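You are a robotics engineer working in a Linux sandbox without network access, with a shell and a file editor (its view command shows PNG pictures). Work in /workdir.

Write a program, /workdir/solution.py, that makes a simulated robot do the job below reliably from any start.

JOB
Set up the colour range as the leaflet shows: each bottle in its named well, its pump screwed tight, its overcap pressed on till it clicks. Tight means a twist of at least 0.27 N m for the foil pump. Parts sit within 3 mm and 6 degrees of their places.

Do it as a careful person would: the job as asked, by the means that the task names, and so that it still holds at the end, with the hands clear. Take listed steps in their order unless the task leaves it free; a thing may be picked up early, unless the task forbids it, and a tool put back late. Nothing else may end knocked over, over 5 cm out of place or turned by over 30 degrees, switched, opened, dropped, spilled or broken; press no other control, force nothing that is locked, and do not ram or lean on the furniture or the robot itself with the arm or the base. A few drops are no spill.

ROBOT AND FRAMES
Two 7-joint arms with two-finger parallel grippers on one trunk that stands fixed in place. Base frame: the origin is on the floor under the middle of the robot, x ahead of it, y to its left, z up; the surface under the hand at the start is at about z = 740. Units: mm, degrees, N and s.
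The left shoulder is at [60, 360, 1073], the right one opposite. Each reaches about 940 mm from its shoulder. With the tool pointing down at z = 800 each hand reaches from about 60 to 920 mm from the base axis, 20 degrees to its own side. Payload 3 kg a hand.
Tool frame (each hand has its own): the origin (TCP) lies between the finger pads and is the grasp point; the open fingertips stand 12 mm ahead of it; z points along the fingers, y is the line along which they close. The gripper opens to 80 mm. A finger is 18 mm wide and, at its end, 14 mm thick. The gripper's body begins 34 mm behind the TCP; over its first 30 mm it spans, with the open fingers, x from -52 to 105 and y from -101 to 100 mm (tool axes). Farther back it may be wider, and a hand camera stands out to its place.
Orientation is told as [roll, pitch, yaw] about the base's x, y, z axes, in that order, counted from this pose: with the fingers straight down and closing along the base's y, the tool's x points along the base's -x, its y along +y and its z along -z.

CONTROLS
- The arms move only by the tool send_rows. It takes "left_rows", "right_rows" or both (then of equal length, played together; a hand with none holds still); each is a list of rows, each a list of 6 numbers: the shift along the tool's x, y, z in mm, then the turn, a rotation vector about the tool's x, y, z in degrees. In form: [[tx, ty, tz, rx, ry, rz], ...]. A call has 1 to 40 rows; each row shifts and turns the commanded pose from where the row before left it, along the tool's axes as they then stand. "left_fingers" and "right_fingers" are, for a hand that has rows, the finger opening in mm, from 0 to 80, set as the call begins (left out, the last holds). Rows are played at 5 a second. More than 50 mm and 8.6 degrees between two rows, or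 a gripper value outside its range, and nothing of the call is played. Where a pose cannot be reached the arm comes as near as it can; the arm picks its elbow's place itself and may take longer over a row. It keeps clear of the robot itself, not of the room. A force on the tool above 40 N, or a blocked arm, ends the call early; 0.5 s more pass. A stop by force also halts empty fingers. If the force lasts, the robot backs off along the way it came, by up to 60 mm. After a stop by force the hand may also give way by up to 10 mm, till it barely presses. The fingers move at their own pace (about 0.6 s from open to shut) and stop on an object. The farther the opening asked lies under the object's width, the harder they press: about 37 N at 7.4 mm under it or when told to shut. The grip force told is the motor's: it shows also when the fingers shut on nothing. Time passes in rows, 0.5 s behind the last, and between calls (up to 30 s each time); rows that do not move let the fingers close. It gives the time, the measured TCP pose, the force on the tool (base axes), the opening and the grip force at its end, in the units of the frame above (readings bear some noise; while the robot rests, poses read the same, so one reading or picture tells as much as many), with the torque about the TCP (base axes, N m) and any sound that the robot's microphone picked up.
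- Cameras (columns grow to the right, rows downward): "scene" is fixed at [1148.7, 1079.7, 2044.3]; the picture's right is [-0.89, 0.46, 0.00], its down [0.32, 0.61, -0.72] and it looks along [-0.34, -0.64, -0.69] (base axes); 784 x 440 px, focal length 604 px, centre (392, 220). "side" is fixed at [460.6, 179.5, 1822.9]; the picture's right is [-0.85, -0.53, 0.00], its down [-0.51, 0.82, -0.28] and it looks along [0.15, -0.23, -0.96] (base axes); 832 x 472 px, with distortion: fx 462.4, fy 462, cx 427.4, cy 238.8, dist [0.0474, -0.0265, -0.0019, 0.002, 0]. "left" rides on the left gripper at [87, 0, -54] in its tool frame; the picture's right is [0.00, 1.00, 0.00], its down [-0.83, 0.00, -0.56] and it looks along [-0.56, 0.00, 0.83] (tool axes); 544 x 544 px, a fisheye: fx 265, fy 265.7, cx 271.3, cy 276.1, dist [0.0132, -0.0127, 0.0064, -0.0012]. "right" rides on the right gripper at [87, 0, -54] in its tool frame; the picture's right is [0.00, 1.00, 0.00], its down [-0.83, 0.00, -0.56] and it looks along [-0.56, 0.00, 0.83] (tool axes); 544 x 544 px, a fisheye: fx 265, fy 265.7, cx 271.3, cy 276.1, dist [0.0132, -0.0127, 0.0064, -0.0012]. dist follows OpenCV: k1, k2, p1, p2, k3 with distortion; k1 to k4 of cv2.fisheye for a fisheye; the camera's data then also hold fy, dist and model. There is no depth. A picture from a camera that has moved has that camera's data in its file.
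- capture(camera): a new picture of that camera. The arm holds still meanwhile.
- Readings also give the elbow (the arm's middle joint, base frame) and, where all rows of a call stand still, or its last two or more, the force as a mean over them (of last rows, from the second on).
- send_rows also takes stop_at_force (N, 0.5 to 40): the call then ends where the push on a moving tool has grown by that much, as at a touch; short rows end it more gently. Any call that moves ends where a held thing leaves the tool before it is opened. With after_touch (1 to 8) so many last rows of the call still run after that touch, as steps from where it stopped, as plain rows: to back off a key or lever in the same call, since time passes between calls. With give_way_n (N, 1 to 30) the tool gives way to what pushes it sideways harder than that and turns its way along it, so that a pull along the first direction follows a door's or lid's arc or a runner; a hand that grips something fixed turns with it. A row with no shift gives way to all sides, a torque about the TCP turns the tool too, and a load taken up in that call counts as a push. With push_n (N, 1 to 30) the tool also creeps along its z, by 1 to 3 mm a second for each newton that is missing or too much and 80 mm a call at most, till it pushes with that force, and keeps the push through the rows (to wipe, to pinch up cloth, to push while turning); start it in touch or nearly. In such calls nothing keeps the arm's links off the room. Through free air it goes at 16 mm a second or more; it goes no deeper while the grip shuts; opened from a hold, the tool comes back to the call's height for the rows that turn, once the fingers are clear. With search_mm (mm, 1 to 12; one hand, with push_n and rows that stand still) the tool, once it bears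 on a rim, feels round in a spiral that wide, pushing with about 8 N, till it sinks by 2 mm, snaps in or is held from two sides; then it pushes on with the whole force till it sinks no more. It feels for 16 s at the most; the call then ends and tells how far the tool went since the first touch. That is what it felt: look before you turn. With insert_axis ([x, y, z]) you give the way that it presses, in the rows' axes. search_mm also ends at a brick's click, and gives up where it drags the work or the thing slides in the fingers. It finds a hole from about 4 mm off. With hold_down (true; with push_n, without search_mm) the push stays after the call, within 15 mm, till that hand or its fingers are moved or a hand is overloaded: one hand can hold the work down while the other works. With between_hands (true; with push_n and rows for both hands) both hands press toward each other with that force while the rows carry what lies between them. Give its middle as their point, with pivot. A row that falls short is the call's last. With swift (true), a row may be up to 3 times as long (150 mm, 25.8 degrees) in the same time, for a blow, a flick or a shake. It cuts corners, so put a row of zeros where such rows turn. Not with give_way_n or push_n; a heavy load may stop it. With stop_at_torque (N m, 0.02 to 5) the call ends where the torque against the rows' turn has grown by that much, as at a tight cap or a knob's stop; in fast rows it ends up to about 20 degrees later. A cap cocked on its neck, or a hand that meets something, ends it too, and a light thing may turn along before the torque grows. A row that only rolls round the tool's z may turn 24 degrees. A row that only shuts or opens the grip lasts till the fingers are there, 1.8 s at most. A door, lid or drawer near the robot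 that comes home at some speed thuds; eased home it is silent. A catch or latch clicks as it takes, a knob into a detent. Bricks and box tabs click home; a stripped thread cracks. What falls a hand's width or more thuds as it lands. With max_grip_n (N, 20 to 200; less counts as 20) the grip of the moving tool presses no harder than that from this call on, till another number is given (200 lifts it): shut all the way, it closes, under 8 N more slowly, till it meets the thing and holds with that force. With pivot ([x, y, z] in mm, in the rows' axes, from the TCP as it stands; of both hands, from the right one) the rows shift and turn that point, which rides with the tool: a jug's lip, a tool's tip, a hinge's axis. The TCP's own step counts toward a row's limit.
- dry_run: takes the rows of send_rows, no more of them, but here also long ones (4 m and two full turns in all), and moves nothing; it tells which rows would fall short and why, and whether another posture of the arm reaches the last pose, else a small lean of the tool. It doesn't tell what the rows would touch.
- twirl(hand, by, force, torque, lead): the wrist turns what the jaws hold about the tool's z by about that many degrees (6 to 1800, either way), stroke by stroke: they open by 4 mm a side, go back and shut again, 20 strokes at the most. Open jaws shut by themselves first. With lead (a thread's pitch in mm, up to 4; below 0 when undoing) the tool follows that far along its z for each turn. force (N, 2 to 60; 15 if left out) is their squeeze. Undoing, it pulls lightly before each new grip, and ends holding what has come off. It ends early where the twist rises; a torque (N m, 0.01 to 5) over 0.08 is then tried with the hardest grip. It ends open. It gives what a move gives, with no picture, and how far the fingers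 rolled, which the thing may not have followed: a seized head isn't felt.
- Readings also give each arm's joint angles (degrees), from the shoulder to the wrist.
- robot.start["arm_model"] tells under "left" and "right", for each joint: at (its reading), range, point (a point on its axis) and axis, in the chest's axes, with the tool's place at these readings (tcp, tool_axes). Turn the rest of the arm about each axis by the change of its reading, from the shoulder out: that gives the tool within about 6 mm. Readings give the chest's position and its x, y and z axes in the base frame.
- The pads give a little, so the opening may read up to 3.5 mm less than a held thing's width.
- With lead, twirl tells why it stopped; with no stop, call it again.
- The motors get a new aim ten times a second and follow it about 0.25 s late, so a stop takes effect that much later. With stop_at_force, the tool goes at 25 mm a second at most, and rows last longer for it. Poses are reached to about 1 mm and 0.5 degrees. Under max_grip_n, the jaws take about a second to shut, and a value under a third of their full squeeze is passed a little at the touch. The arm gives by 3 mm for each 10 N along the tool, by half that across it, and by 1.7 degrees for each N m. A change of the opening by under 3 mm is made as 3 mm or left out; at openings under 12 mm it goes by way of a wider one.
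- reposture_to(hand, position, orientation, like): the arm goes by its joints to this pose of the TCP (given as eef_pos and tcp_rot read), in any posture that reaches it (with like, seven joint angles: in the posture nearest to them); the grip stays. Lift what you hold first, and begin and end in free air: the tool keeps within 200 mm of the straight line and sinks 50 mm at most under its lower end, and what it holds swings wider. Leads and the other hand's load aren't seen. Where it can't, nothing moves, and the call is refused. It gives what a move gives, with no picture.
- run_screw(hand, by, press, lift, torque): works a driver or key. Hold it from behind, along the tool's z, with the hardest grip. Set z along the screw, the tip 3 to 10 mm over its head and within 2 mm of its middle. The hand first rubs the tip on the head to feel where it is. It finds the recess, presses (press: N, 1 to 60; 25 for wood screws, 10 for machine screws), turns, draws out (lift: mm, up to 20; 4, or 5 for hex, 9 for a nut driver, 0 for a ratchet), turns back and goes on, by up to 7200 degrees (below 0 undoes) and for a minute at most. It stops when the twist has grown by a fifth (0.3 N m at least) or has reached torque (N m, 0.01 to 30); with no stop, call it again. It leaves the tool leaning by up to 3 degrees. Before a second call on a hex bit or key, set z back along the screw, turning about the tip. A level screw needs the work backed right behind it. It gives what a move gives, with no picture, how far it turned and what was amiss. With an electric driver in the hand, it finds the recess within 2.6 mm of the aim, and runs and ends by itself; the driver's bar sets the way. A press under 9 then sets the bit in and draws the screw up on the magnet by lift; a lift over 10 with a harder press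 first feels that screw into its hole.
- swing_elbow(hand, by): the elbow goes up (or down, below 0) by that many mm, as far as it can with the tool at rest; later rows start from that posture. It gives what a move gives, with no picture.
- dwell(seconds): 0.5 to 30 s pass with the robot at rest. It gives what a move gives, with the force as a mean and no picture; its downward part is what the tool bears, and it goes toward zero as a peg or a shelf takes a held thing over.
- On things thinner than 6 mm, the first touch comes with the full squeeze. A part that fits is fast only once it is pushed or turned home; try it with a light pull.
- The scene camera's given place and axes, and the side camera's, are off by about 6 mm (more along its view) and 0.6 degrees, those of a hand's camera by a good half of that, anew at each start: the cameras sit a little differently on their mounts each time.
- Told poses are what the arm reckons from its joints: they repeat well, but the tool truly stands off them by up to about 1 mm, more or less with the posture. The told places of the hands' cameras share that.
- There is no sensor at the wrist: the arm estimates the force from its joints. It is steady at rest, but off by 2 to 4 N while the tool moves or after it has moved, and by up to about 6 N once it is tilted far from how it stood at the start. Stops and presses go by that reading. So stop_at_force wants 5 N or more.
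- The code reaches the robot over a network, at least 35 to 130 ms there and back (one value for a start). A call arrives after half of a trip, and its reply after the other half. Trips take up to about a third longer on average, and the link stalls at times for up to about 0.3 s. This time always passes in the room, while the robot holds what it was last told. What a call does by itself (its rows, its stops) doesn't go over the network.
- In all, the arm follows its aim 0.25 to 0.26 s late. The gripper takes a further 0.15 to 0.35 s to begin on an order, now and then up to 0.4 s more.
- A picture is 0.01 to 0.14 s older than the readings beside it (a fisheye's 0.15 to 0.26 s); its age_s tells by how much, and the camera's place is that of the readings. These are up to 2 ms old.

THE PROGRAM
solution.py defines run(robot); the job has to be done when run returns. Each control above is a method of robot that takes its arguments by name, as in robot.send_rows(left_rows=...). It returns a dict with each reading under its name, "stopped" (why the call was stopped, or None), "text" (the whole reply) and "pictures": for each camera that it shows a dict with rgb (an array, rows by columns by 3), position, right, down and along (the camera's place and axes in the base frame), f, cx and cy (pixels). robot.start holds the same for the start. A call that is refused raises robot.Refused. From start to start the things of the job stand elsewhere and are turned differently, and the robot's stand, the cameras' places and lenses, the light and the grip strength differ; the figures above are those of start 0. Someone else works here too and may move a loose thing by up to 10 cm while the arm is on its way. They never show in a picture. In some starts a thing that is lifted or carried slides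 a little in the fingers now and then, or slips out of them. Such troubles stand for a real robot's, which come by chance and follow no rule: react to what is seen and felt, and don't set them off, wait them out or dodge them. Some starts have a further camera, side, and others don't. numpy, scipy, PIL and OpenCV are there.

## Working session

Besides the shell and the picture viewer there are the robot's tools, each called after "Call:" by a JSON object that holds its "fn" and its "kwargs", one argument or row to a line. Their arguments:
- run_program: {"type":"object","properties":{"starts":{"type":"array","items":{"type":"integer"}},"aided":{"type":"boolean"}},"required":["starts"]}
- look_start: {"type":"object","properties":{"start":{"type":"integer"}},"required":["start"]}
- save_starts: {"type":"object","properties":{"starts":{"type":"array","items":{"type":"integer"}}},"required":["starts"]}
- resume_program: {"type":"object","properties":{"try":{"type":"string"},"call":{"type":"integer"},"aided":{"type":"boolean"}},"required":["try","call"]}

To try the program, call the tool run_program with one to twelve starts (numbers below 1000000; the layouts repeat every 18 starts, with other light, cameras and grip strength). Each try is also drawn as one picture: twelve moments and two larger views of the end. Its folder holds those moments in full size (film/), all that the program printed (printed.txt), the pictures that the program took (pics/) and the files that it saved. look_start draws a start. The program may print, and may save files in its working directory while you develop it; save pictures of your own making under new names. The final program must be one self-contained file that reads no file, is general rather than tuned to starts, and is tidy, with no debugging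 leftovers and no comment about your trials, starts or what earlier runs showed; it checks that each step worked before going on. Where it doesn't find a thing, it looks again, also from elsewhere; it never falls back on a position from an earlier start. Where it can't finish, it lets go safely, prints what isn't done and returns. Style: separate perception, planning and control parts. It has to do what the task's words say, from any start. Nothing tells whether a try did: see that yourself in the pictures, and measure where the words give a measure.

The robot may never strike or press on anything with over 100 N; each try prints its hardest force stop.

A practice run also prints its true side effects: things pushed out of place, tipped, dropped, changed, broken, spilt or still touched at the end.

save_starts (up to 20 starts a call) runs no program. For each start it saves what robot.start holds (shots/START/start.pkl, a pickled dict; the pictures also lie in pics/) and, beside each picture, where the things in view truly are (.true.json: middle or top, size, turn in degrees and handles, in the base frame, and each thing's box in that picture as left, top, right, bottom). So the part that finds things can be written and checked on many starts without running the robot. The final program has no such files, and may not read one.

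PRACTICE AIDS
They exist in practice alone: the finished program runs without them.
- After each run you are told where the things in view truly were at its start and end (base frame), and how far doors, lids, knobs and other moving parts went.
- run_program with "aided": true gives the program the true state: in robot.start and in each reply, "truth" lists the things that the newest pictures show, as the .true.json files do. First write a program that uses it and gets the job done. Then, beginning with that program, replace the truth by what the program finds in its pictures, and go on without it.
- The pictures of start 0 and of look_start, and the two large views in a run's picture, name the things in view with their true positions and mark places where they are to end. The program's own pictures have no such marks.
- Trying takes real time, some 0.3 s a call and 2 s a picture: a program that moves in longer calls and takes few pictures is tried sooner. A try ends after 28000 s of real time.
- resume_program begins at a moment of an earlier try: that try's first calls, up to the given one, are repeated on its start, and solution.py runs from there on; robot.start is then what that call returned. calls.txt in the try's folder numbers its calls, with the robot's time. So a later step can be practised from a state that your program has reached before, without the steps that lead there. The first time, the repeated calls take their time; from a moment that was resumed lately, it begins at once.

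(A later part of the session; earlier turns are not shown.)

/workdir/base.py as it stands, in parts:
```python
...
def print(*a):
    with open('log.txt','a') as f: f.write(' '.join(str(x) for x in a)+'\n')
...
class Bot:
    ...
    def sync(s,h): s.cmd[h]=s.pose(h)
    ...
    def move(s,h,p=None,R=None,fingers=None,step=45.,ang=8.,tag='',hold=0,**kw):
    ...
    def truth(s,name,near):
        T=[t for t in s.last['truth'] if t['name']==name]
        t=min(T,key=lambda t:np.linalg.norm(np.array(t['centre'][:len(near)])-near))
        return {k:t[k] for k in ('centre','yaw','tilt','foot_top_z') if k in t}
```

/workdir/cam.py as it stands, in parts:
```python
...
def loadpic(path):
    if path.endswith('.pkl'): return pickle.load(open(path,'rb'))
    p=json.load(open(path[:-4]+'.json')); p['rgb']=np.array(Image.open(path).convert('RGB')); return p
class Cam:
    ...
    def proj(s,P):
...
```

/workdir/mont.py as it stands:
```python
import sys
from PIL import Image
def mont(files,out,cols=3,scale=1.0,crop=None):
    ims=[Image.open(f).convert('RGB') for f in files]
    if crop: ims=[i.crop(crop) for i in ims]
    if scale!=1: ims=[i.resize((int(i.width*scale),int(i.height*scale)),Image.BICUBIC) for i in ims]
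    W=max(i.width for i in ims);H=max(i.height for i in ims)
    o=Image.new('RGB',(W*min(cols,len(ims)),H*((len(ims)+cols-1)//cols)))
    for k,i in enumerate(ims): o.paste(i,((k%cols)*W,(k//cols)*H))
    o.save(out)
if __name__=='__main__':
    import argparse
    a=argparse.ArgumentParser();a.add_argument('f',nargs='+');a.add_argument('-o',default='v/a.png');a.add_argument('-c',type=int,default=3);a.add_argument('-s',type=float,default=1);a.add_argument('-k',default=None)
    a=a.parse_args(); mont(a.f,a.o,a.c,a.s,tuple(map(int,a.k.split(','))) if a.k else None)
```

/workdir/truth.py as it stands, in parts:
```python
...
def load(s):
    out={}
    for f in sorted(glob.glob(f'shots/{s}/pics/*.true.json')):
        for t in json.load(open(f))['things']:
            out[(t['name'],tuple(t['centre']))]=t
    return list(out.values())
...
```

```bash
cd /workdir && cut -c1-200 runs/011_start7/log.txt; python mont.py runs/011_start7/h0.png runs/011_start7/h1.png -o v/a.png -c 2
```

```text
 r t 191.7 p [606.1, 98.4, 905.7] r [0.0, 0.2, -0.1] F [-1.5, -0.6, 1.8] T [0.02, -0.18, 0.05] w 40.3 g 0.0 
 l t 195.3 p [604.1, 301.2, 1050.2] r [-0.1, 0.0, -90.1] F [2.5, -0.9, 1.4] T [0.1, 0.13, 0.17] w 60.1 g 0.0 
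 l t 198.1 p [604.3, 191.6, 979.4] r [-0.2, -70.0, -89.8] F [0.9, 2.4, -0.6] T [0.0, -0.01, 0.01] w 60.1 g 0.1 
[-0.5, 17.4, 0.1, 122.1, 76.4, 75.2, -137.8]
 l t 199.7 p [604.2, 171.0, 869.5] r [-0.2, -70.0, -89.8] F [1.9, 2.6, 2.1] T [0.2, 0.0, -0.16] w 60.1 g 0.0 
 l t 201.8 p [605.9, 103.3, 847.5] r [-0.4, -70.7, -89.4] F [2.6, 9.0, 0.3] T [-0.21, 0.09, -0.07] w 60.1 g 0.1 
[5.6, 35.3, 4.6, 115.9, 87.3, 66.3, -149.0]
 l t 204.3 p [606.0, 103.8, 847.6] r [-0.1, -70.7, -89.7] F [1.6, 8.0, 1.6] T [-0.12, 0.06, -0.01] w 35.4 g 42.6 
      pump [606.0, 99.0, 831.0] 61.0 0 bottle [606.0, 99.0, 821.0] -49.0 0 rel 250.0
 r t 206.0 p [614.0, 96.1, 902.4] r [1.8, -1.0, 19.2] F [8.1, -4.3, 21.9] T [0.76, -0.03, -0.29] w 39.4 g 0.1 
grip r t 208.2 p [611.5, 99.1, 902.6] r [0.6, -0.5, 19.6] F [3.7, 1.7, 24.2] T [-0.2, -0.19, -0.16] w 17.1 g 43.2 
      pump [604.0, 97.0, 831.0] 61.0 2 bottle [604.0, 97.0, 821.0] -50.0 2 rel 249.0
 r t 209.5 p [611.5, 98.8, 902.6] r [0.6, -0.4, 18.6] F [4.0, -0.7, 24.0] T [-0.12, -0.13, 0.39] w 17.1 g 43.2 
 l t 209.5 p [603.8, 100.8, 847.8] r [2.1, -70.4, -92.6] F [-3.3, 4.4, 0.5] T [-0.11, -0.44, -0.28] w 35.3 g 42.9 
      pump [604.0, 97.0, 831.0] 60.0 2 bottle [604.0, 97.0, 821.0] -50.0 2 rel 250.0
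 r t 210.9 p [611.5, 98.7, 902.6] r [0.3, -0.7, 16.6] F [2.5, -2.8, 24.5] T [0.06, -0.27, 0.44] w 17.1 g 43.1 
 l t 210.9 p [603.7, 100.9, 847.8] r [1.9, -70.4, -92.4] F [-3.7, 5.6, 0.7] T [-0.17, -0.41, -0.28] w 35.3 g 42.3 
      pump [604.0, 97.0, 831.0] 59.0 2 bottle [604.0, 97.0, 821.0] -50.0 2 rel 251.0
 r t 212.2 p [611.8, 98.8, 902.4] r [0.3, -0.3, 14.6] F [3.2, -4.0, 22.9] T [-0.03, -0.12, 0.45] w 17.1 g 43.1 
 l t 212.2 p [603.8, 101.2, 847.7] r [1.5, -70.6, -92.1] F [-2.6, 5.5, 0.5] T [-0.27, -0.34, -0.45] w 35.3 g 42.1 
      pump [604.0, 97.0, 831.0] 58.0 2 bottle [604.0, 97.0, 821.0] -50.0 2 rel 252.0
 r t 213.6 p [611.3, 98.2, 902.7] r [0.4, -0.5, 12.8] F [5.6, -3.6, 21.8] T [-0.1, -0.02, 0.32] w 17.1 g 42.8 
 l t 213.6 p [603.4, 101.1, 847.8] r [2.1, -70.5, -92.6] F [-4.1, 5.6, 0.0] T [-0.3, -0.46, -0.37] w 35.3 g 42.2 
      pump [604.0, 97.0, 831.0] 56.0 2 bottle [604.0, 97.0, 821.0] -50.0 2 rel 254.0
 r t 214.9 p [611.6, 98.0, 902.6] r [0.4, -0.6, 10.7] F [5.7, -2.3, 22.0] T [-0.18, 0.13, 0.46] w 17.1 g 43.0 
 l t 214.9 p [603.5, 101.3, 847.7] r [1.6, -70.5, -92.2] F [-3.9, 5.9, 0.3] T [-0.29, -0.38, -0.38] w 35.3 g 42.2 
      pump [604.0, 97.0, 831.0] 54.0 2 bottle [604.0, 98.0, 821.0] -50.0 1 rel 256.0
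 r t 216.3 p [611.6, 98.1, 902.5] r [0.3, -0.3, 8.9] F [4.1, -6.0, 21.7] T [0.28, 0.01, 0.4] w 17.1 g 43.1 
 l t 216.3 p [603.5, 101.5, 847.7] r [1.4, -70.6, -92.1] F [-4.0, 6.3, 0.2] T [-0.35, -0.37, -0.44] w 35.3 g 42.5 
      pump [604.0, 98.0, 831.0] 54.0 1 bottle [604.0, 98.0, 821.0] -50.0 1 rel 256.0
 r t 217.7 p [611.5, 97.9, 902.5] r [0.4, -0.3, 6.7] F [5.2, -5.5, 22.3] T [0.22, 0.08, 0.57] w 17.1 g 42.5 
 l t 217.7 p [603.6, 101.5, 847.4] r [1.2, -70.6, -92.1] F [-3.8, 6.5, 0.3] T [-0.34, -0.32, -0.48] w 35.3 g 42.6 
      pump [604.0, 98.0, 831.0] 53.0 1 bottle [604.0, 98.0, 821.0] -51.0 1 rel 256.0
 r t 219.0 p [611.5, 97.7, 902.4] r [0.5, -0.4, 5.0] F [4.0, -3.7, 22.5] T [-0.04, -0.06, 0.66] w 17.1 g 42.9 
 l t 219.0 p [603.6, 101.5, 847.3] r [1.1, -70.6, -92.0] F [-3.4, 6.5, 0.1] T [-0.36, -0.32, -0.53] w 35.3 g 42.6 
      pump [604.0, 98.0, 831.0] 53.0 1 bottle [604.0, 98.0, 821.0] -51.0 1 rel 256.0
 r t 220.3 p [611.7, 97.7, 902.3] r [0.3, -0.3, 2.9] F [4.3, -4.1, 22.0] T [-0.16, -0.04, 0.64] w 16.9 g 43.2 
 l t 220.3 p [603.8, 101.7, 847.3] r [0.7, -70.6, -91.6] F [-2.7, 6.3, 0.4] T [-0.34, -0.22, -0.59] w 35.2 g 42.1 
      pump [604.0, 98.0, 831.0] 53.0 1 bottle [604.0, 98.0, 821.0] -51.0 1 rel 256.0
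 r t 221.7 p [611.4, 97.4, 902.4] r [0.3, -0.4, 0.8] F [5.2, -2.9, 21.7] T [-0.2, -0.06, 0.62] w 16.9 g 43.2 
 l t 221.7 p [603.7, 101.7, 847.3] r [1.0, -70.6, -92.0] F [-2.9, 6.4, 0.6] T [-0.29, -0.27, -0.68] w 35.2 g 42.0 
      pump [604.0, 98.0, 831.0] 53.0 1 bottle [604.0, 98.0, 821.0] -51.0 1 rel 256.0
 r t 223.1 p [611.7, 97.3, 902.4] r [0.2, -0.6, -1.7] F [5.3, -3.2, 21.8] T [-0.28, -0.05, 0.3] w 16.7 g 42.5 
 l t 223.1 p [603.5, 102.0, 847.3] r [1.1, -70.6, -91.5] F [-4.0, 6.8, -0.2] T [-0.4, -0.31, -0.38] w 35.2 g 42.2 
      pump [603.0, 98.0, 831.0] 54.0 1 bottle [604.0, 98.0, 821.0] -50.0 1 rel 256.0
 r t 224.4 p [611.8, 97.0, 902.4] r [0.3, -0.4, -3.6] F [4.9, -5.7, 23.4] T [-0.13, -0.07, 0.41] w 16.5 g 42.6 
 l t 224.4 p [603.3, 102.4, 847.3] r [1.3, -70.6, -91.7] F [-4.3, 7.1, 0.0] T [-0.37, -0.35, -0.39] w 35.2 g 42.8 
      pump [603.0, 98.0, 831.0] 54.0 1 bottle [603.0, 98.0, 821.0] -50.0 1 rel 256.0
 r t 225.8 p [612.4, 96.3, 902.1] r [0.4, -0.4, -5.6] F [6.5, -6.1, 22.3] T [-0.1, -0.01, 0.26] w 16.3 g 42.8 
 l t 225.8 p [603.4, 102.3, 847.3] r [1.2, -70.5, -91.6] F [-4.1, 7.3, 0.0] T [-0.29, -0.3, -0.36] w 35.2 g 42.3 
      pump [603.0, 98.0, 831.0] 54.0 1 bottle [604.0, 98.0, 821.0] -50.0 1 rel 256.0
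 r t 227.1 p [612.4, 96.3, 902.1] r [0.3, -0.6, -7.7] F [6.2, -6.2, 23.1] T [-0.07, -0.02, 0.35] w 16.2 g 42.8 
 l t 227.1 p [603.2, 102.5, 847.3] r [1.4, -70.6, -91.9] F [-4.5, 8.2, -0.3] T [-0.42, -0.33, -0.42] w 35.2 g 42.3 
      pump [603.0, 98.0, 831.0] 54.0 1 bottle [603.0, 98.0, 821.0] -50.0 1 rel 256.0
 r t 228.5 p [612.7, 95.9, 902.1] r [0.4, -0.4, -9.6] F [6.3, -7.5, 22.4] T [0.04, 0.06, 0.42] w 16.0 g 42.9 
 l t 228.5 p [603.3, 102.6, 847.3] r [1.3, -70.5, -91.8] F [-4.4, 8.2, 0.0] T [-0.36, -0.33, -0.41] w 35.2 g 42.2 
      pump [603.0, 98.0, 831.0] 54.0 1 bottle [603.0, 98.0, 821.0] -50.0 1 rel 256.0
 r t 229.8 p [612.9, 95.9, 902.0] r [0.2, -0.4, -11.7] F [5.1, -5.7, 20.8] T [-0.15, -0.21, 0.47] w 15.9 g 43.6 
 l t 229.8 p [603.2, 102.8, 847.3] r [1.2, -70.6, -91.8] F [-4.5, 8.1, 0.0] T [-0.41, -0.32, -0.46] w 35.2 g 42.2 
      pump [603.0, 98.0, 831.0] 54.0 1 bottle [603.0, 98.0, 821.0] -50.0 1 rel 256.0
 r t 231.2 p [612.8, 95.7, 902.4] r [0.3, -0.4, -13.7] F [6.8, -8.0, 20.6] T [-0.05, -0.25, 0.54] w 15.8 g 43.2 
 l t 231.2 p [603.1, 102.9, 847.4] r [1.4, -70.6, -92.0] F [-5.6, 8.8, 0.0] T [-0.42, -0.39, -0.4] w 35.2 g 42.6 
      pump [603.0, 99.0, 831.0] 54.0 1 bottle [603.0, 99.0, 821.0] -50.0 1 rel 256.0
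 r t 232.6 p [613.5, 95.4, 902.1] r [0.3, -0.3, -16.0] F [7.4, -9.2, 21.0] T [-0.01, -0.03, 0.19] w 15.5 g 42.9 
 l t 232.6 p [603.2, 103.0, 847.3] r [1.1, -70.6, -91.2] F [-5.6, 9.3, 0.1] T [-0.35, -0.34, -0.13] w 35.2 g 42.7 
      pump [603.0, 99.0, 831.0] 54.0 1 bottle [603.0, 99.0, 821.0] -50.0 1 rel 256.0
 r t 233.9 p [613.4, 94.9, 902.1] r [0.5, -0.3, -17.9] F [6.8, -6.7, 20.5] T [-0.4, -0.12, 0.17] w 15.1 g 43.2 
 l t 233.9 p [603.1, 103.1, 847.4] r [1.3, -70.5, -91.4] F [-5.5, 9.4, -0.1] T [-0.37, -0.37, -0.15] w 35.2 g 42.4 
      pump [603.0, 99.0, 831.0] 54.0 1 bottle [603.0, 99.0, 821.0] -50.0 1 rel 256.0
 r t 235.3 p [613.6, 94.7, 902.0] r [0.2, -0.3, -20.0] F [7.5, -10.6, 22.0] T [0.01, -0.23, 0.18] w 14.8 g 42.5 
 l t 235.3 p [603.1, 103.3, 847.3] r [1.3, -70.6, -91.4] F [-5.5, 10.2, -0.2] T [-0.41, -0.37, -0.19] w 35.2 g 42.6 
      pump [603.0, 99.0, 831.0] 54.0 1 bottle [603.0, 99.0, 821.0] -50.0 1 rel 256.0
 r t 236.6 p [613.6, 94.4, 902.1] r [0.3, -0.5, -21.9] F [7.0, -9.9, 21.3] T [-0.13, -0.04, 0.22] w 14.5 g 42.8 
 l t 236.6 p [603.1, 103.6, 847.7] r [1.3, -70.5, -91.4] F [-5.6, 10.4, -0.4] T [-0.39, -0.34, -0.18] w 35.2 g 42.1 
      pump [603.0, 99.0, 831.0] 54.0 1 bottle [603.0, 99.0, 821.0] -50.0 1 rel 256.0
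 r t 238.0 p [614.0, 94.2, 902.0] r [0.5, -0.3, -23.9] F [8.0, -9.9, 20.0] T [-0.46, 0.11, 0.22] w 14.2 g 42.9 
 l t 238.0 p [603.3, 103.8, 847.6] r [1.0, -70.5, -91.0] F [-4.8, 10.6, -0.4] T [-0.43, -0.27, -0.17] w 35.2 g 42.1 
      pump [603.0, 99.0, 831.0] 55.0 1 bottle [603.0, 99.0, 821.0] -50.0 1 rel 255.0
 r t 239.3 p [614.3, 94.3, 902.1] r [0.2, -0.2, -26.1] F [9.1, -10.8, 19.5] T [-0.53, -0.02, 0.13] w 13.9 g 43.2 
 l t 239.3 p [603.3, 104.1, 847.6] r [1.0, -70.6, -91.1] F [-4.8, 12.1, -0.3] T [-0.5, -0.29, -0.23] w 35.2 g 42.6 
      pump [603.0, 100.0, 831.0] 54.0 1 bottle [603.0, 100.0, 821.0] -50.0 1 rel 256.0
 r t 240.7 p [614.3, 93.9, 902.2] r [0.4, -0.2, -28.1] F [7.2, -12.5, 21.1] T [-0.19, -0.18, 0.29] w 13.7 g 43.1 
 l t 240.7 p [603.2, 104.0, 847.4] r [1.1, -70.5, -91.2] F [-4.7, 11.5, 0.3] T [-0.38, -0.28, -0.25] w 35.2 g 42.2 
      pump [603.0, 100.0, 831.0] 54.0 1 bottle [603.0, 100.0, 821.0] -50.0 1 rel 256.0
 r t 242.0 p [614.3, 93.8, 902.4] r [0.4, -0.5, -30.5] F [4.8, -11.8, 21.9] T [-0.16, -0.31, 0.05] w 12.5 g 43.0 
 l t 242.0 p [603.3, 104.8, 847.5] r [1.1, -70.5, -90.8] F [-4.6, 12.4, 0.3] T [-0.37, -0.29, -0.04] w 35.2 g 42.3 
      pump [603.0, 100.0, 831.0] 55.0 1 bottle [603.0, 100.0, 821.0] -49.0 1 rel 256.0
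```

View /workdir/v/a.png

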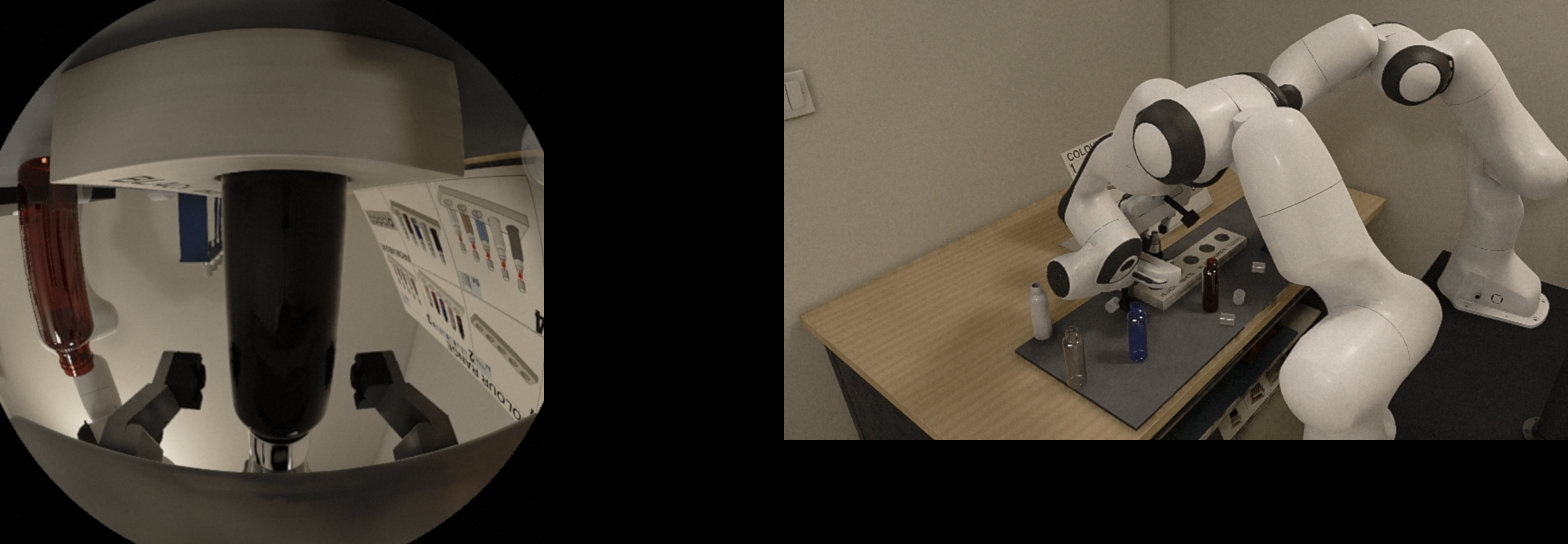

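```bash
cd /workdir && grep -n "13[0-9]\.[0-9] s" runs/009_start7/calls.txt; cat > ex9.py <<'EOF'
def frame(z,x):
    z=np.array(z,float); z/=np.linalg.norm(z); x=np.array(x,float); x-=z*(x@z); x/=np.linalg.norm(x); return np.stack([x,np.cross(z,x),z],1)
def run(robot):
    b=Bot(robot); W=np.array([605.5,98.5])
    def st():
        p=b.truth('foil pump',W); q=b.truth('display bottle',W); l=b.last
        print('   yawR',l['right_tcp_rot'][2],'TzR',l['right_torque'][2],'TzL',l['left_torque'][2],'FL',l['left_ft_force'],'FR',l['right_ft_force'],'pump',p['centre'],p['yaw'],'bottle',q['yaw'],q['tilt'],'rel',(q['yaw']-p['yaw'])%360,[x for x in l['text'].split('\n') if 'sound' in x or 'hear' in x]); return p['centre'][2]
    b.last=robot.send_rows(right_rows=[[0,0,-20,0,0,0]]+[[0]*6]*4,right_fingers=40); b.sync('right')
    b.move('right',[*W,905],[0,0,115],hold=3)
    b.move('left',[605,300,1050],[0,0,-90],fingers=60)
    t=np.radians(15); R=frame([0,-np.cos(t),-np.sin(t)],[0,0,-1])
    b.move('left',[605,190,980],R,hold=2)
    b.move('left',[605,170,870],R,hold=2)
    b.move('left',[W[0],W[1]+6,848],R,step=15,hold=3)
    b.move('left',fingers=0,hold=4); st()
    b.move('right',[*W,886],hold=3); b.move('right',fingers=0,hold=4,tag='grip'); st()
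    for i in range(32):
        b.last=robot.send_rows(right_rows=[[0,0,0,0,0,2]]+[[0]*6]*3); st()
EOF
cat base.py ex9.py > solution.py
```

```text
70:70 130.1 s send_rows
71:71 132.7 s send_rows
72:72 134.0 s send_rows
73:73 136.0 s send_rows
74:74 138.9 s send_rows
```

Call:
{"fn": "resume_program", "kwargs": {
  "try": "009_start7",
  "call": 72,
  "aided": true
}}

```text
start 7: the program ran to its end; ended at 197 s after 41 calls; force stops 0; side effects: range black is still touched; range pump is still touched; picture: runs/012_start7/film.png
truly, at the start (base frame, mm): display bottle middle [478.0, 131.0, 812.0], turned -11.0 degrees; display bottle middle [699.0, 346.0, 812.0], turned -84.0 degrees; display bottle middle [504.0, 276.0, 812.0], turned 12.0 degrees; display bottle middle [481.0, 68.0, 812.0], turned -154.0 degrees; display bottle middle [547.0, 397.0, 812.0], turned 66.0 degrees; foil pump middle [487.0, -226.0, 829.0], turned -90.0 degrees; pump overcap middle [425.0, 87.0, 761.0], turned 25.0 degrees; foil pump middle [487.0, -276.0, 829.0], turned -90.0 degrees; pump overcap middle [691.0, 135.0, 761.0], turned -172.0 degrees; foil pump middle [487.0, -326.0, 829.0], turned -90.0 degrees; pump overcap middle [645.0, 197.0, 761.0], turned -85.0 degrees; foil pump middle [487.0, -376.0, 829.0], turned -90.0 degrees; pump overcap middle [447.0, 9.0, 761.0], turned -64.0 degrees; foil pump middle [487.0, -426.0, 829.0], turned -90.0 degrees; pump overcap middle [474.0, -117.0, 761.0], turned 27.0 degrees; second foil pump head middle [487.0, -276.0, 901.0], slid to -0.0 (shut 0.0, open 5.0)
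truly, at the end (base frame, mm): display bottle middle [605.0, 99.0, 821.0], turned 11.0 degrees; display bottle middle [699.0, 346.0, 812.0], turned -84.0 degrees; display bottle middle [504.0, 276.0, 812.0], turned 12.0 degrees; display bottle middle [481.0, 68.0, 812.0], turned -154.0 degrees; display bottle middle [547.0, 397.0, 812.0], turned 66.0 degrees; foil pump middle [605.0, 99.0, 831.0], turned 115.0 degrees; pump overcap middle [425.0, 87.0, 761.0], turned 25.0 degrees; foil pump middle [486.0, -282.0, 829.0], turned -86.0 degrees; pump overcap middle [691.0, 135.0, 761.0], turned -172.0 degrees; foil pump middle [487.0, -326.0, 829.0], turned -90.0 degrees; pump overcap middle [645.0, 197.0, 761.0], turned -85.0 degrees; foil pump middle [487.0, -376.0, 829.0], turned -90.0 degrees; pump overcap middle [447.0, 9.0, 761.0], turned -64.0 degrees; foil pump middle [487.0, -426.0, 829.0], turned -90.0 degrees; pump overcap middle [474.0, -117.0, 761.0], turned 27.0 degrees; first foil pump head middle [605.0, 100.0, 903.0], slid to -0.0 (shut 0.0, open 5.0)
truly, parts that move: second foil pump head slides from 0 (shut) to 5 (open) mm: -0 at the start, -0 to -0 on the way, -0 at the end; first foil pump head slides from 0 (shut) to 5 (open) mm: -0 at the start, -0 to 0.8 on the way, -0 at the end
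```

```bash
cd /workdir && cut -c1-200 runs/012_start7/log.txt
```

```text
 r t 137.7 p [605.5, 98.3, 905.7] r [0.0, -0.2, 115.3] F [-1.2, 2.1, -0.2] T [-0.06, -0.09, 0.04] w 40.1 g 0.1 
 l t 141.4 p [604.0, 300.9, 1049.3] r [-0.1, 0.0, -90.1] F [0.9, -0.5, 0.1] T [0.24, -0.16, 0.16] w 60.1 g 0.0 
 l t 144.4 p [604.7, 191.2, 979.9] r [-0.1, -75.1, -89.8] F [-0.9, 0.6, -0.5] T [0.06, -0.18, 0.23] w 60.1 g 0.0 
 l t 145.9 p [603.7, 171.6, 869.4] r [-0.2, -75.1, -89.8] F [1.6, 1.9, 1.2] T [0.19, -0.02, -0.06] w 60.1 g 0.0 
 l t 148.1 p [604.2, 106.0, 847.9] r [-0.2, -75.1, -89.8] F [1.5, 3.4, 1.0] T [0.28, -0.02, -0.04] w 60.1 g 0.1 
 l t 150.0 p [604.2, 106.1, 848.0] r [-0.1, -75.1, -89.8] F [1.8, 3.4, 1.0] T [0.27, -0.01, -0.03] w 35.2 g 42.7 
   yawR 115.3 TzR 0.08 TzL -0.03 FL [1.8, 3.4, 1.0] FR [-1.7, 1.0, 1.5] pump [604.0, 99.0, 831.0] 145.0 bottle 16.0 1 rel 231.0 []
 r t 151.4 p [605.6, 98.6, 886.8] r [0.0, -0.2, 115.3] F [-1.1, 0.7, -0.1] T [-0.08, -0.1, 0.05] w 40.1 g 0.1 
grip r t 153.3 p [604.7, 99.0, 886.9] r [0.1, -0.2, 115.3] F [-3.6, 0.0, 0.4] T [0.0, -0.04, 0.19] w 26.3 g 42.9 
   yawR 115.3 TzR 0.19 TzL 0.03 FL [3.8, 2.9, 0.4] FR [-3.6, 0.0, 0.4] pump [605.0, 100.0, 831.0] 145.0 bottle 16.0 1 rel 231.0 []
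   yawR 113.5 TzR 0.2 TzL -0.07 FL [5.1, 3.3, 0.0] FR [-5.9, 0.1, 1.8] pump [605.0, 100.0, 831.0] 143.0 bottle 16.0 1 rel 233.0 []
   yawR 111.4 TzR 0.2 TzL -0.12 FL [5.3, 2.7, 0.0] FR [-4.2, -0.8, 0.1] pump [605.0, 99.0, 831.0] 141.0 bottle 16.0 1 rel 235.0 []
   yawR 109.7 TzR 0.26 TzL -0.13 FL [4.6, 3.3, -0.2] FR [-5.0, -1.0, 1.2] pump [605.0, 99.0, 831.0] 139.0 bottle 16.0 1 rel 237.0 []
   yawR 107.6 TzR 0.2 TzL -0.16 FL [5.2, 3.4, 0.0] FR [-7.2, -2.3, 1.1] pump [605.0, 100.0, 831.0] 137.0 bottle 16.0 1 rel 239.0 []
   yawR 105.7 TzR 0.26 TzL -0.16 FL [4.7, 3.2, 0.3] FR [-7.1, -0.4, 2.8] pump [605.0, 100.0, 831.0] 135.0 bottle 15.0 1 rel 240.0 []
   yawR 103.7 TzR 0.23 TzL -0.2 FL [5.1, 3.5, 0.4] FR [-6.6, -0.2, 0.6] pump [605.0, 100.0, 831.0] 134.0 bottle 15.0 1 rel 241.0 []
   yawR 101.5 TzR 0.26 TzL -0.24 FL [5.4, 3.2, -0.7] FR [-7.0, -1.4, 0.9] pump [605.0, 100.0, 831.0] 131.0 bottle 15.0 1 rel 244.0 []
   yawR 99.6 TzR 0.36 TzL -0.27 FL [5.8, 3.1, -0.5] FR [-6.9, -1.5, 0.6] pump [605.0, 100.0, 831.0] 129.0 bottle 15.0 1 rel 246.0 []
   yawR 97.8 TzR 0.44 TzL -0.33 FL [4.7, 2.9, -0.6] FR [-6.3, 0.8, -0.2] pump [605.0, 99.0, 831.0] 128.0 bottle 15.0 1 rel 247.0 []
   yawR 96.0 TzR 0.4 TzL -0.38 FL [5.4, 2.9, -0.7] FR [-5.5, 1.4, 0.8] pump [605.0, 99.0, 831.0] 126.0 bottle 15.0 1 rel 249.0 []
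   yawR 94.0 TzR 0.5 TzL -0.39 FL [5.8, 2.9, -0.6] FR [-5.9, 0.7, 0.5] pump [605.0, 100.0, 831.0] 124.0 bottle 15.0 1 rel 251.0 []
   yawR 91.8 TzR 0.48 TzL -0.4 FL [6.1, 2.9, -0.6] FR [-5.1, -1.0, 1.5] pump [605.0, 100.0, 831.0] 122.0 bottle 15.0 1 rel 253.0 []
   yawR 89.9 TzR 0.48 TzL -0.4 FL [5.9, 3.1, -0.5] FR [-6.9, -0.9, -0.4] pump [605.0, 100.0, 831.0] 120.0 bottle 15.0 1 rel 255.0 []
   yawR 88.4 TzR 0.64 TzL -0.64 FL [5.0, 3.9, -0.4] FR [-4.5, -2.6, 1.4] pump [605.0, 100.0, 831.0] 118.0 bottle 14.0 1 rel 256.0 []
   yawR 86.5 TzR 0.7 TzL -0.61 FL [5.1, 4.3, 0.2] FR [-5.7, -1.4, 2.3] pump [605.0, 100.0, 831.0] 118.0 bottle 14.0 1 rel 256.0 []
   yawR 84.5 TzR 0.56 TzL -0.57 FL [5.4, 3.8, 0.1] FR [-6.0, -1.0, 1.5] pump [605.0, 100.0, 831.0] 118.0 bottle 14.0 1 rel 256.0 []
   yawR 82.0 TzR 0.51 TzL -0.48 FL [5.6, 3.5, 0.1] FR [-7.7, 1.2, 1.1] pump [605.0, 100.0, 831.0] 119.0 bottle 15.0 1 rel 256.0 []
   yawR 80.0 TzR 0.44 TzL -0.46 FL [5.7, 3.5, 0.0] FR [-8.8, -0.2, 1.2] pump [605.0, 99.0, 831.0] 119.0 bottle 15.0 1 rel 256.0 []
   yawR 77.7 TzR 0.36 TzL -0.34 FL [5.2, 3.5, 0.1] FR [-6.7, -0.5, -0.1] pump [605.0, 99.0, 831.0] 119.0 bottle 15.0 1 rel 256.0 []
   yawR 76.1 TzR 0.56 TzL -0.48 FL [5.1, 3.8, 0.0] FR [-6.2, -1.4, 0.5] pump [605.0, 99.0, 831.0] 119.0 bottle 15.0 1 rel 256.0 []
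   yawR 74.6 TzR 0.63 TzL -0.65 FL [6.4, 3.2, 0.2] FR [-5.5, 1.1, 1.0] pump [605.0, 99.0, 831.0] 118.0 bottle 14.0 1 rel 256.0 []
   yawR 72.5 TzR 0.69 TzL -0.79 FL [6.5, 3.0, 0.1] FR [-7.8, 0.9, 2.1] pump [605.0, 99.0, 831.0] 118.0 bottle 14.0 1 rel 256.0 []
   yawR 70.7 TzR 0.83 TzL -0.87 FL [5.9, 3.0, 0.1] FR [-5.6, 0.1, 0.3] pump [605.0, 99.0, 831.0] 117.0 bottle 13.0 1 rel 256.0 []
   yawR 68.5 TzR 0.84 TzL -0.91 FL [6.5, 2.1, 0.3] FR [-4.9, 0.0, 0.6] pump [605.0, 99.0, 831.0] 116.0 bottle 12.0 1 rel 256.0 []
   yawR 66.8 TzR 0.98 TzL -1.01 FL [6.2, 2.5, 0.3] FR [-6.9, 1.8, -2.0] pump [605.0, 99.0, 831.0] 115.0 bottle 11.0 1 rel 256.0 []
   yawR 64.8 TzR 0.85 TzL -0.99 FL [5.7, 2.7, 0.4] FR [-5.7, 2.4, -0.3] pump [604.0, 99.0, 831.0] 114.0 bottle 10.0 1 rel 256.0 []
   yawR 62.9 TzR 0.81 TzL -0.85 FL [5.6, 2.6, 0.2] FR [-6.1, 1.9, 1.2] pump [604.0, 99.0, 831.0] 115.0 bottle 11.0 1 rel 256.0 []
   yawR 60.7 TzR 0.81 TzL -0.77 FL [5.1, 2.3, 0.3] FR [-5.3, 0.4, 0.8] pump [604.0, 99.0, 831.0] 115.0 bottle 11.0 1 rel 256.0 []
   yawR 58.6 TzR 0.75 TzL -0.76 FL [6.2, 2.6, 0.8] FR [-5.8, -0.6, -0.2] pump [605.0, 99.0, 831.0] 115.0 bottle 11.0 1 rel 256.0 []
   yawR 56.5 TzR 0.83 TzL -0.75 FL [6.6, 2.7, 0.6] FR [-6.3, -0.1, 1.5] pump [605.0, 99.0, 831.0] 115.0 bottle 11.0 1 rel 256.0 []
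   yawR 54.4 TzR 0.78 TzL -0.65 FL [5.7, 1.5, 1.3] FR [-4.5, -0.6, 0.4] pump [605.0, 99.0, 831.0] 115.0 bottle 11.0 1 rel 256.0 []
   yawR 52.4 TzR 0.59 TzL -0.6 FL [6.1, 1.4, 0.7] FR [-6.3, -1.3, 0.7] pump [605.0, 99.0, 831.0] 115.0 bottle 11.0 1 rel 256.0 []
```

```bash
cd /workdir && cat > ex10.py <<'EOF'
def run(robot):
    b=Bot(robot); W=np.array([605.5,98.5])
    def st(tag=''):
        p=b.truth('foil pump',W); q=b.truth('display bottle',W); l=b.last
        print(tag,'t',l['time'],'p',l['right_eef_pos'],l['right_tcp_rot'],'Tz',l['right_torque'][2],'F',l['right_ft_force'],'pump',p['centre'],p['yaw'],'bottle',q['yaw'],q['tilt'],'rel',(q['yaw']-p['yaw'])%360,l['stopped']); return p['centre'][2]
    def rows(r,**k): b.last=robot.send_rows(right_rows=r,**k)
    rows([[0,0,-20,0,0,0]]+[[0]*6]*4,right_fingers=40); b.sync('right')
    b.move('right',[*W,886],[0,0,170],hold=3); b.move('right',fingers=0,hold=4,tag='grip'); st()
    for d in (5,5,5,3):
        rows([[0,0,d,0,0,0]]+[[0]*6]*3); st('press')
    for tq in (0.3,0.3,0.3,0.4,0.4):
        rows([[0,0,0,0,0,6]]*4,stop_at_torque=tq); st('tq%.2f'%tq)
        if b.last['stopped']:
            rows([[0,0,15,0,0,0]]+[[0]*6]*3); st('press')
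    while b.last['right_ft_force'][2]<34:
        rows([[0,0,1.5,0,0,0]]+[[0]*6]*3); st('press')
    for i in range(3):
        rows([[0,0,0,0,0,8]]*4); st('roll')
    for i in range(2):
        rows([[0,0,0,0,0,20]]*2); st('fast')
EOF
cat base.py ex10.py > solution.py
```

```text
(no output)
```

Call:
{"fn": "resume_program", "kwargs": {
  "try": "009_start7",
  "call": 72,
  "aided": true
}}

```text
start 7: the program ran to its end; ended at 166 s after 24 calls; force stops 0; side effects: range pump is still touched; picture: runs/013_start7/film.png
truly, at the start (base frame, mm): display bottle middle [478.0, 131.0, 812.0], turned -11.0 degrees; display bottle middle [699.0, 346.0, 812.0], turned -84.0 degrees; display bottle middle [504.0, 276.0, 812.0], turned 12.0 degrees; display bottle middle [481.0, 68.0, 812.0], turned -154.0 degrees; display bottle middle [547.0, 397.0, 812.0], turned 66.0 degrees; foil pump middle [487.0, -226.0, 829.0], turned -90.0 degrees; pump overcap middle [425.0, 87.0, 761.0], turned 25.0 degrees; foil pump middle [487.0, -276.0, 829.0], turned -90.0 degrees; pump overcap middle [691.0, 135.0, 761.0], turned -172.0 degrees; foil pump middle [487.0, -326.0, 829.0], turned -90.0 degrees; pump overcap middle [645.0, 197.0, 761.0], turned -85.0 degrees; foil pump middle [487.0, -376.0, 829.0], turned -90.0 degrees; pump overcap middle [447.0, 9.0, 761.0], turned -64.0 degrees; foil pump middle [487.0, -426.0, 829.0], turned -90.0 degrees; pump overcap middle [474.0, -117.0, 761.0], turned 27.0 degrees; second foil pump head middle [487.0, -276.0, 901.0], slid to -0.0 (shut 0.0, open 5.0)
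truly, at the end (base frame, mm): display bottle middle [611.0, 100.0, 821.0], turned 179.0 degrees; display bottle middle [699.0, 346.0, 812.0], turned -84.0 degrees; display bottle middle [504.0, 276.0, 812.0], turned 12.0 degrees; display bottle middle [481.0, 68.0, 812.0], turned -154.0 degrees; display bottle middle [547.0, 397.0, 812.0], turned 66.0 degrees; foil pump middle [612.0, 100.0, 831.0], turned -77.0 degrees; pump overcap middle [425.0, 87.0, 761.0], turned 25.0 degrees; foil pump middle [486.0, -282.0, 829.0], turned -86.0 degrees; pump overcap middle [691.0, 135.0, 761.0], turned -172.0 degrees; foil pump middle [487.0, -326.0, 829.0], turned -90.0 degrees; pump overcap middle [645.0, 197.0, 761.0], turned -85.0 degrees; foil pump middle [487.0, -376.0, 829.0], turned -90.0 degrees; pump overcap middle [447.0, 9.0, 761.0], turned -64.0 degrees; foil pump middle [487.0, -426.0, 829.0], turned -90.0 degrees; pump overcap middle [474.0, -117.0, 761.0], turned 27.0 degrees; first foil pump head middle [616.0, 98.0, 903.0], slid to -0.0 (shut 0.0, open 5.0)
truly, parts that move: second foil pump head slides from 0 (shut) to 5 (open) mm: -0 at the start, -0 to -0 on the way, -0 at the end; first foil pump head slides from 0 (shut) to 5 (open) mm: -0 at the start, -0 to -0 on the way, -0 at the end
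```

```bash
cd /workdir && cut -c1-260 runs/013_start7/log.txt
```

```text
 r t 137.3 p [605.3, 98.3, 886.3] r [0.0, -0.1, 170.0] F [-1.6, -0.8, -0.4] T [0.11, -0.19, 0.06] w 40.1 g 0.1 
grip r t 139.3 p [605.3, 98.2, 886.3] r [0.0, -0.1, 170.0] F [-1.6, -0.9, -0.2] T [0.1, -0.17, 0.06] w 26.3 g 42.7 
 t 139.3 p [605.3, 98.2, 886.3] [0.0, -0.1, 170.0] Tz 0.06 F [-1.6, -0.9, -0.2] pump [606.0, 99.0, 831.0] 145.0 bottle 16.0 0 rel 231.0 None
press t 140.6 p [605.7, 98.7, 886.1] [0.1, -0.1, 170.0] Tz 0.07 F [-2.6, -1.8, 6.6] pump [606.0, 99.0, 831.0] 145.0 bottle 16.0 0 rel 231.0 None
press t 142.0 p [607.0, 99.3, 886.0] [0.1, 0.0, 170.0] Tz 0.12 F [-4.2, -2.8, 15.0] pump [607.0, 99.0, 830.0] 145.0 bottle 16.0 0 rel 231.0 None
press t 143.3 p [607.7, 99.8, 885.7] [0.0, 0.2, 170.0] Tz 0.04 F [-6.6, -3.3, 23.3] pump [607.0, 100.0, 830.0] 145.0 bottle 16.0 1 rel 231.0 None
press t 144.7 p [608.2, 100.0, 885.6] [0.0, 0.4, 170.0] Tz -0.02 F [-7.9, -4.1, 27.9] pump [608.0, 100.0, 830.0] 145.0 bottle 16.0 1 rel 231.0 None
tq0.30 t 145.8 p [607.6, 100.2, 886.0] [-0.2, 0.5, 160.9] Tz -0.04 F [-2.9, 0.0, 3.8] pump [607.0, 100.0, 831.0] 137.0 bottle 16.0 1 rel 239.0 stopped in row 3 (right hand): the torque grew by the amount asked; the commanded pose is now the measured one
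press t 147.2 p [609.4, 100.9, 885.6] [-0.1, 0.8, 160.8] Tz 0.04 F [-5.6, -4.0, 25.4] pump [608.0, 100.0, 830.0] 137.0 bottle 16.0 2 rel 239.0 None
tq0.30 t 148.4 p [610.4, 101.0, 886.1] [-0.1, 0.8, 149.6] Tz -0.07 F [-1.6, 0.2, 3.4] pump [609.0, 100.0, 831.0] 126.0 bottle 11.0 3 rel 245.0 stopped in row 3 (right hand): the torque grew by the amount asked; the commanded pose is now the measured one
press t 149.7 p [611.4, 101.6, 885.7] [0.0, 1.1, 149.6] Tz 0.06 F [-6.6, -2.8, 28.2] pump [610.0, 101.0, 831.0] 126.0 bottle 11.0 3 rel 245.0 None
tq0.30 t 150.8 p [612.1, 100.9, 885.6] [-0.3, 1.2, 145.3] Tz 0.09 F [-3.7, -0.1, 4.1] pump [610.0, 100.0, 831.0] 126.0 bottle 12.0 3 rel 246.0 stopped in row 3 (right hand): the torque grew by the amount asked; the commanded pose is now the measured one
press t 152.1 p [613.2, 101.8, 885.1] [0.0, 1.3, 145.2] Tz 0.02 F [-7.8, -4.2, 29.2] pump [611.0, 101.0, 831.0] 126.0 bottle 12.0 4 rel 246.0 None
tq0.40 t 153.3 p [613.4, 101.3, 885.1] [-0.2, 1.5, 134.8] Tz 0.07 F [-2.1, -2.2, 5.1] pump [611.0, 101.0, 831.0] 118.0 bottle 9.0 4 rel 251.0 stopped in row 3 (right hand): the torque grew by the amount asked; the commanded pose is now the measured one
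press t 154.7 p [614.6, 102.1, 884.8] [0.2, 1.6, 135.0] Tz 0.18 F [-7.6, -4.4, 28.2] pump [611.0, 101.0, 831.0] 119.0 bottle 9.0 4 rel 250.0 None
tq0.40 t 156.4 p [614.7, 101.7, 884.3] [-0.2, 1.5, 111.3] Tz 0.26 F [-7.2, -3.3, 28.6] pump [611.0, 101.0, 831.0] 96.0 bottle -8.0 5 rel 256.0 None
press t 157.8 p [614.2, 102.3, 884.2] [-0.4, 1.3, 110.8] Tz 0.18 F [-7.2, -2.9, 30.6] pump [611.0, 102.0, 831.0] 95.0 bottle -9.0 4 rel 256.0 None
press t 159.1 p [614.0, 102.9, 884.0] [-0.4, 1.2, 110.8] Tz 0.16 F [-7.9, -2.8, 33.5] pump [611.0, 102.0, 831.0] 95.0 bottle -9.0 4 rel 256.0 None
press t 160.5 p [614.4, 103.1, 884.0] [-0.4, 1.1, 110.8] Tz 0.12 F [-8.6, -2.7, 35.4] pump [612.0, 102.0, 831.0] 95.0 bottle -9.0 5 rel 256.0 None
roll t 161.8 p [615.1, 103.4, 883.1] [-0.8, 0.6, 79.5] Tz 0.2 F [-8.8, -1.1, 32.0] pump [612.0, 102.0, 831.0] 66.0 bottle -39.0 5 rel 255.0 None
roll t 163.2 p [615.6, 104.8, 882.4] [-1.1, -0.6, 47.2] Tz 0.09 F [-5.1, -0.6, 30.1] pump [613.0, 103.0, 831.0] 33.0 bottle -71.0 6 rel 256.0 None
roll t 164.5 p [616.7, 102.2, 882.0] [-0.9, -1.2, 15.0] Tz -0.07 F [-4.4, -1.9, 29.6] pump [613.0, 102.0, 831.0] 1.0 bottle -103.0 6 rel 256.0 None
fast t 165.5 p [616.6, 99.3, 881.5] [-1.2, -1.9, -24.5] Tz 0.15 F [-5.8, -8.4, 30.3] pump [613.0, 100.0, 831.0] -38.0 bottle -142.0 6 rel 256.0 None
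fast t 166.4 p [613.9, 99.5, 881.8] [-1.0, -2.0, -64.5] Tz 0.41 F [-13.3, -9.5, 33.4] pump [612.0, 100.0, 831.0] -77.0 bottle 179.0 4 rel 256.0 None
```

```bash
cd /workdir && cat crops.py | head -40; python - <<'EOF'
from cam import *
T=[t for t in json.load(open('sv/7/truth.json')) if 'overcap' in t['name']]
tiles=[]
for f in ('sv/7/L8.pkl','sv/7/L0.pkl','runs/006_start7/b5.pkl','runs/006_start7/a2.pkl'):
    c=Cam(loadpic(f)); row=[]
    for t in T:
        C=np.array(t['centre']); a=np.radians(t['yaw']); d=np.array([np.cos(a),np.sin(a),0])
        uv=c.proj(C); k=5
        M=np.array([[k,0,150-k*uv[0]],[0,k,150-k*uv[1]]])
        im=cv2.warpAffine(c.rgb,M,(300,300),flags=cv2.INTER_CUBIC); im=np.clip((im.astype(float)-60)*2.2,0,255).astype(np.uint8)
        p=(c.proj([C+d*20,C+d*30])-uv)*k+150
        cv2.line(im,tuple(map(int,p[0])),tuple(map(int,p[1])),(255,0,0),2); row.append(im)
    tiles.append(np.hstack(row))
Image.fromarray(np.vstack(tiles)).save('v/a.png')
EOF
```

```text
from cam import *
def crop(c,P,half,size=200):
    P=np.array(P,float); a=P-c.pos; d=np.linalg.norm(a); a/=d; r=np.cross(c.R[:,1],a); r/=np.linalg.norm(r); dn=np.cross(a,r)
    U,V=np.meshgrid(np.linspace(-half,half,size),np.linspace(-half,half,size))
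    uv=c.proj(P+U[...,None]*r+V[...,None]*dn).astype(np.float32)
    return cv2.remap(c.rgb,uv[...,0],uv[...,1],cv2.INTER_CUBIC)
def best(s,P,n):
    cams=[Cam(loadpic(f'sv/{s}/L{i}.pkl')) for i in range(9)]
    cams=[c for c in cams if c.proj(P)[1]<350 and np.hypot(*(c.proj(P)-272))<250]
    return sorted(cams,key=lambda c:np.linalg.norm(c.pos-P))[:n]
if __name__=='__main__':
  rows=[]
  for ss in ((1,10),(14,16),(0,2),(8,15),(17,6)):
    row=[]
    for s in ss:
        T=json.load(open(f'sv/{s}/truth.json')); P=np.array([t for t in T if t['name']=='display bottle'][4]['centre'])
        row+=[crop(c,P,85) for c in best(s,P,4)]
    row+=[np.zeros((200,200,3),np.uint8)]*(8-len(row)); rows.append(np.hstack(row))
  for ss in (((1,3),(16,1)),((14,0),(2,4))):
    row=[]
    for s,k in ss:
        T=json.load(open(f'sv/{s}/truth.json')); P=np.array([t for t in T if t['name']=='pump overcap'][k]['centre'])
        row+=[crop(c,P,40) for c in best(s,P,4)]
    row+=[np.zeros((200,200,3),np.uint8)]*(8-len(row)); rows.append(np.hstack(row))
  Image.fromarray(np.vstack(rows)).save('v/a.png')
```

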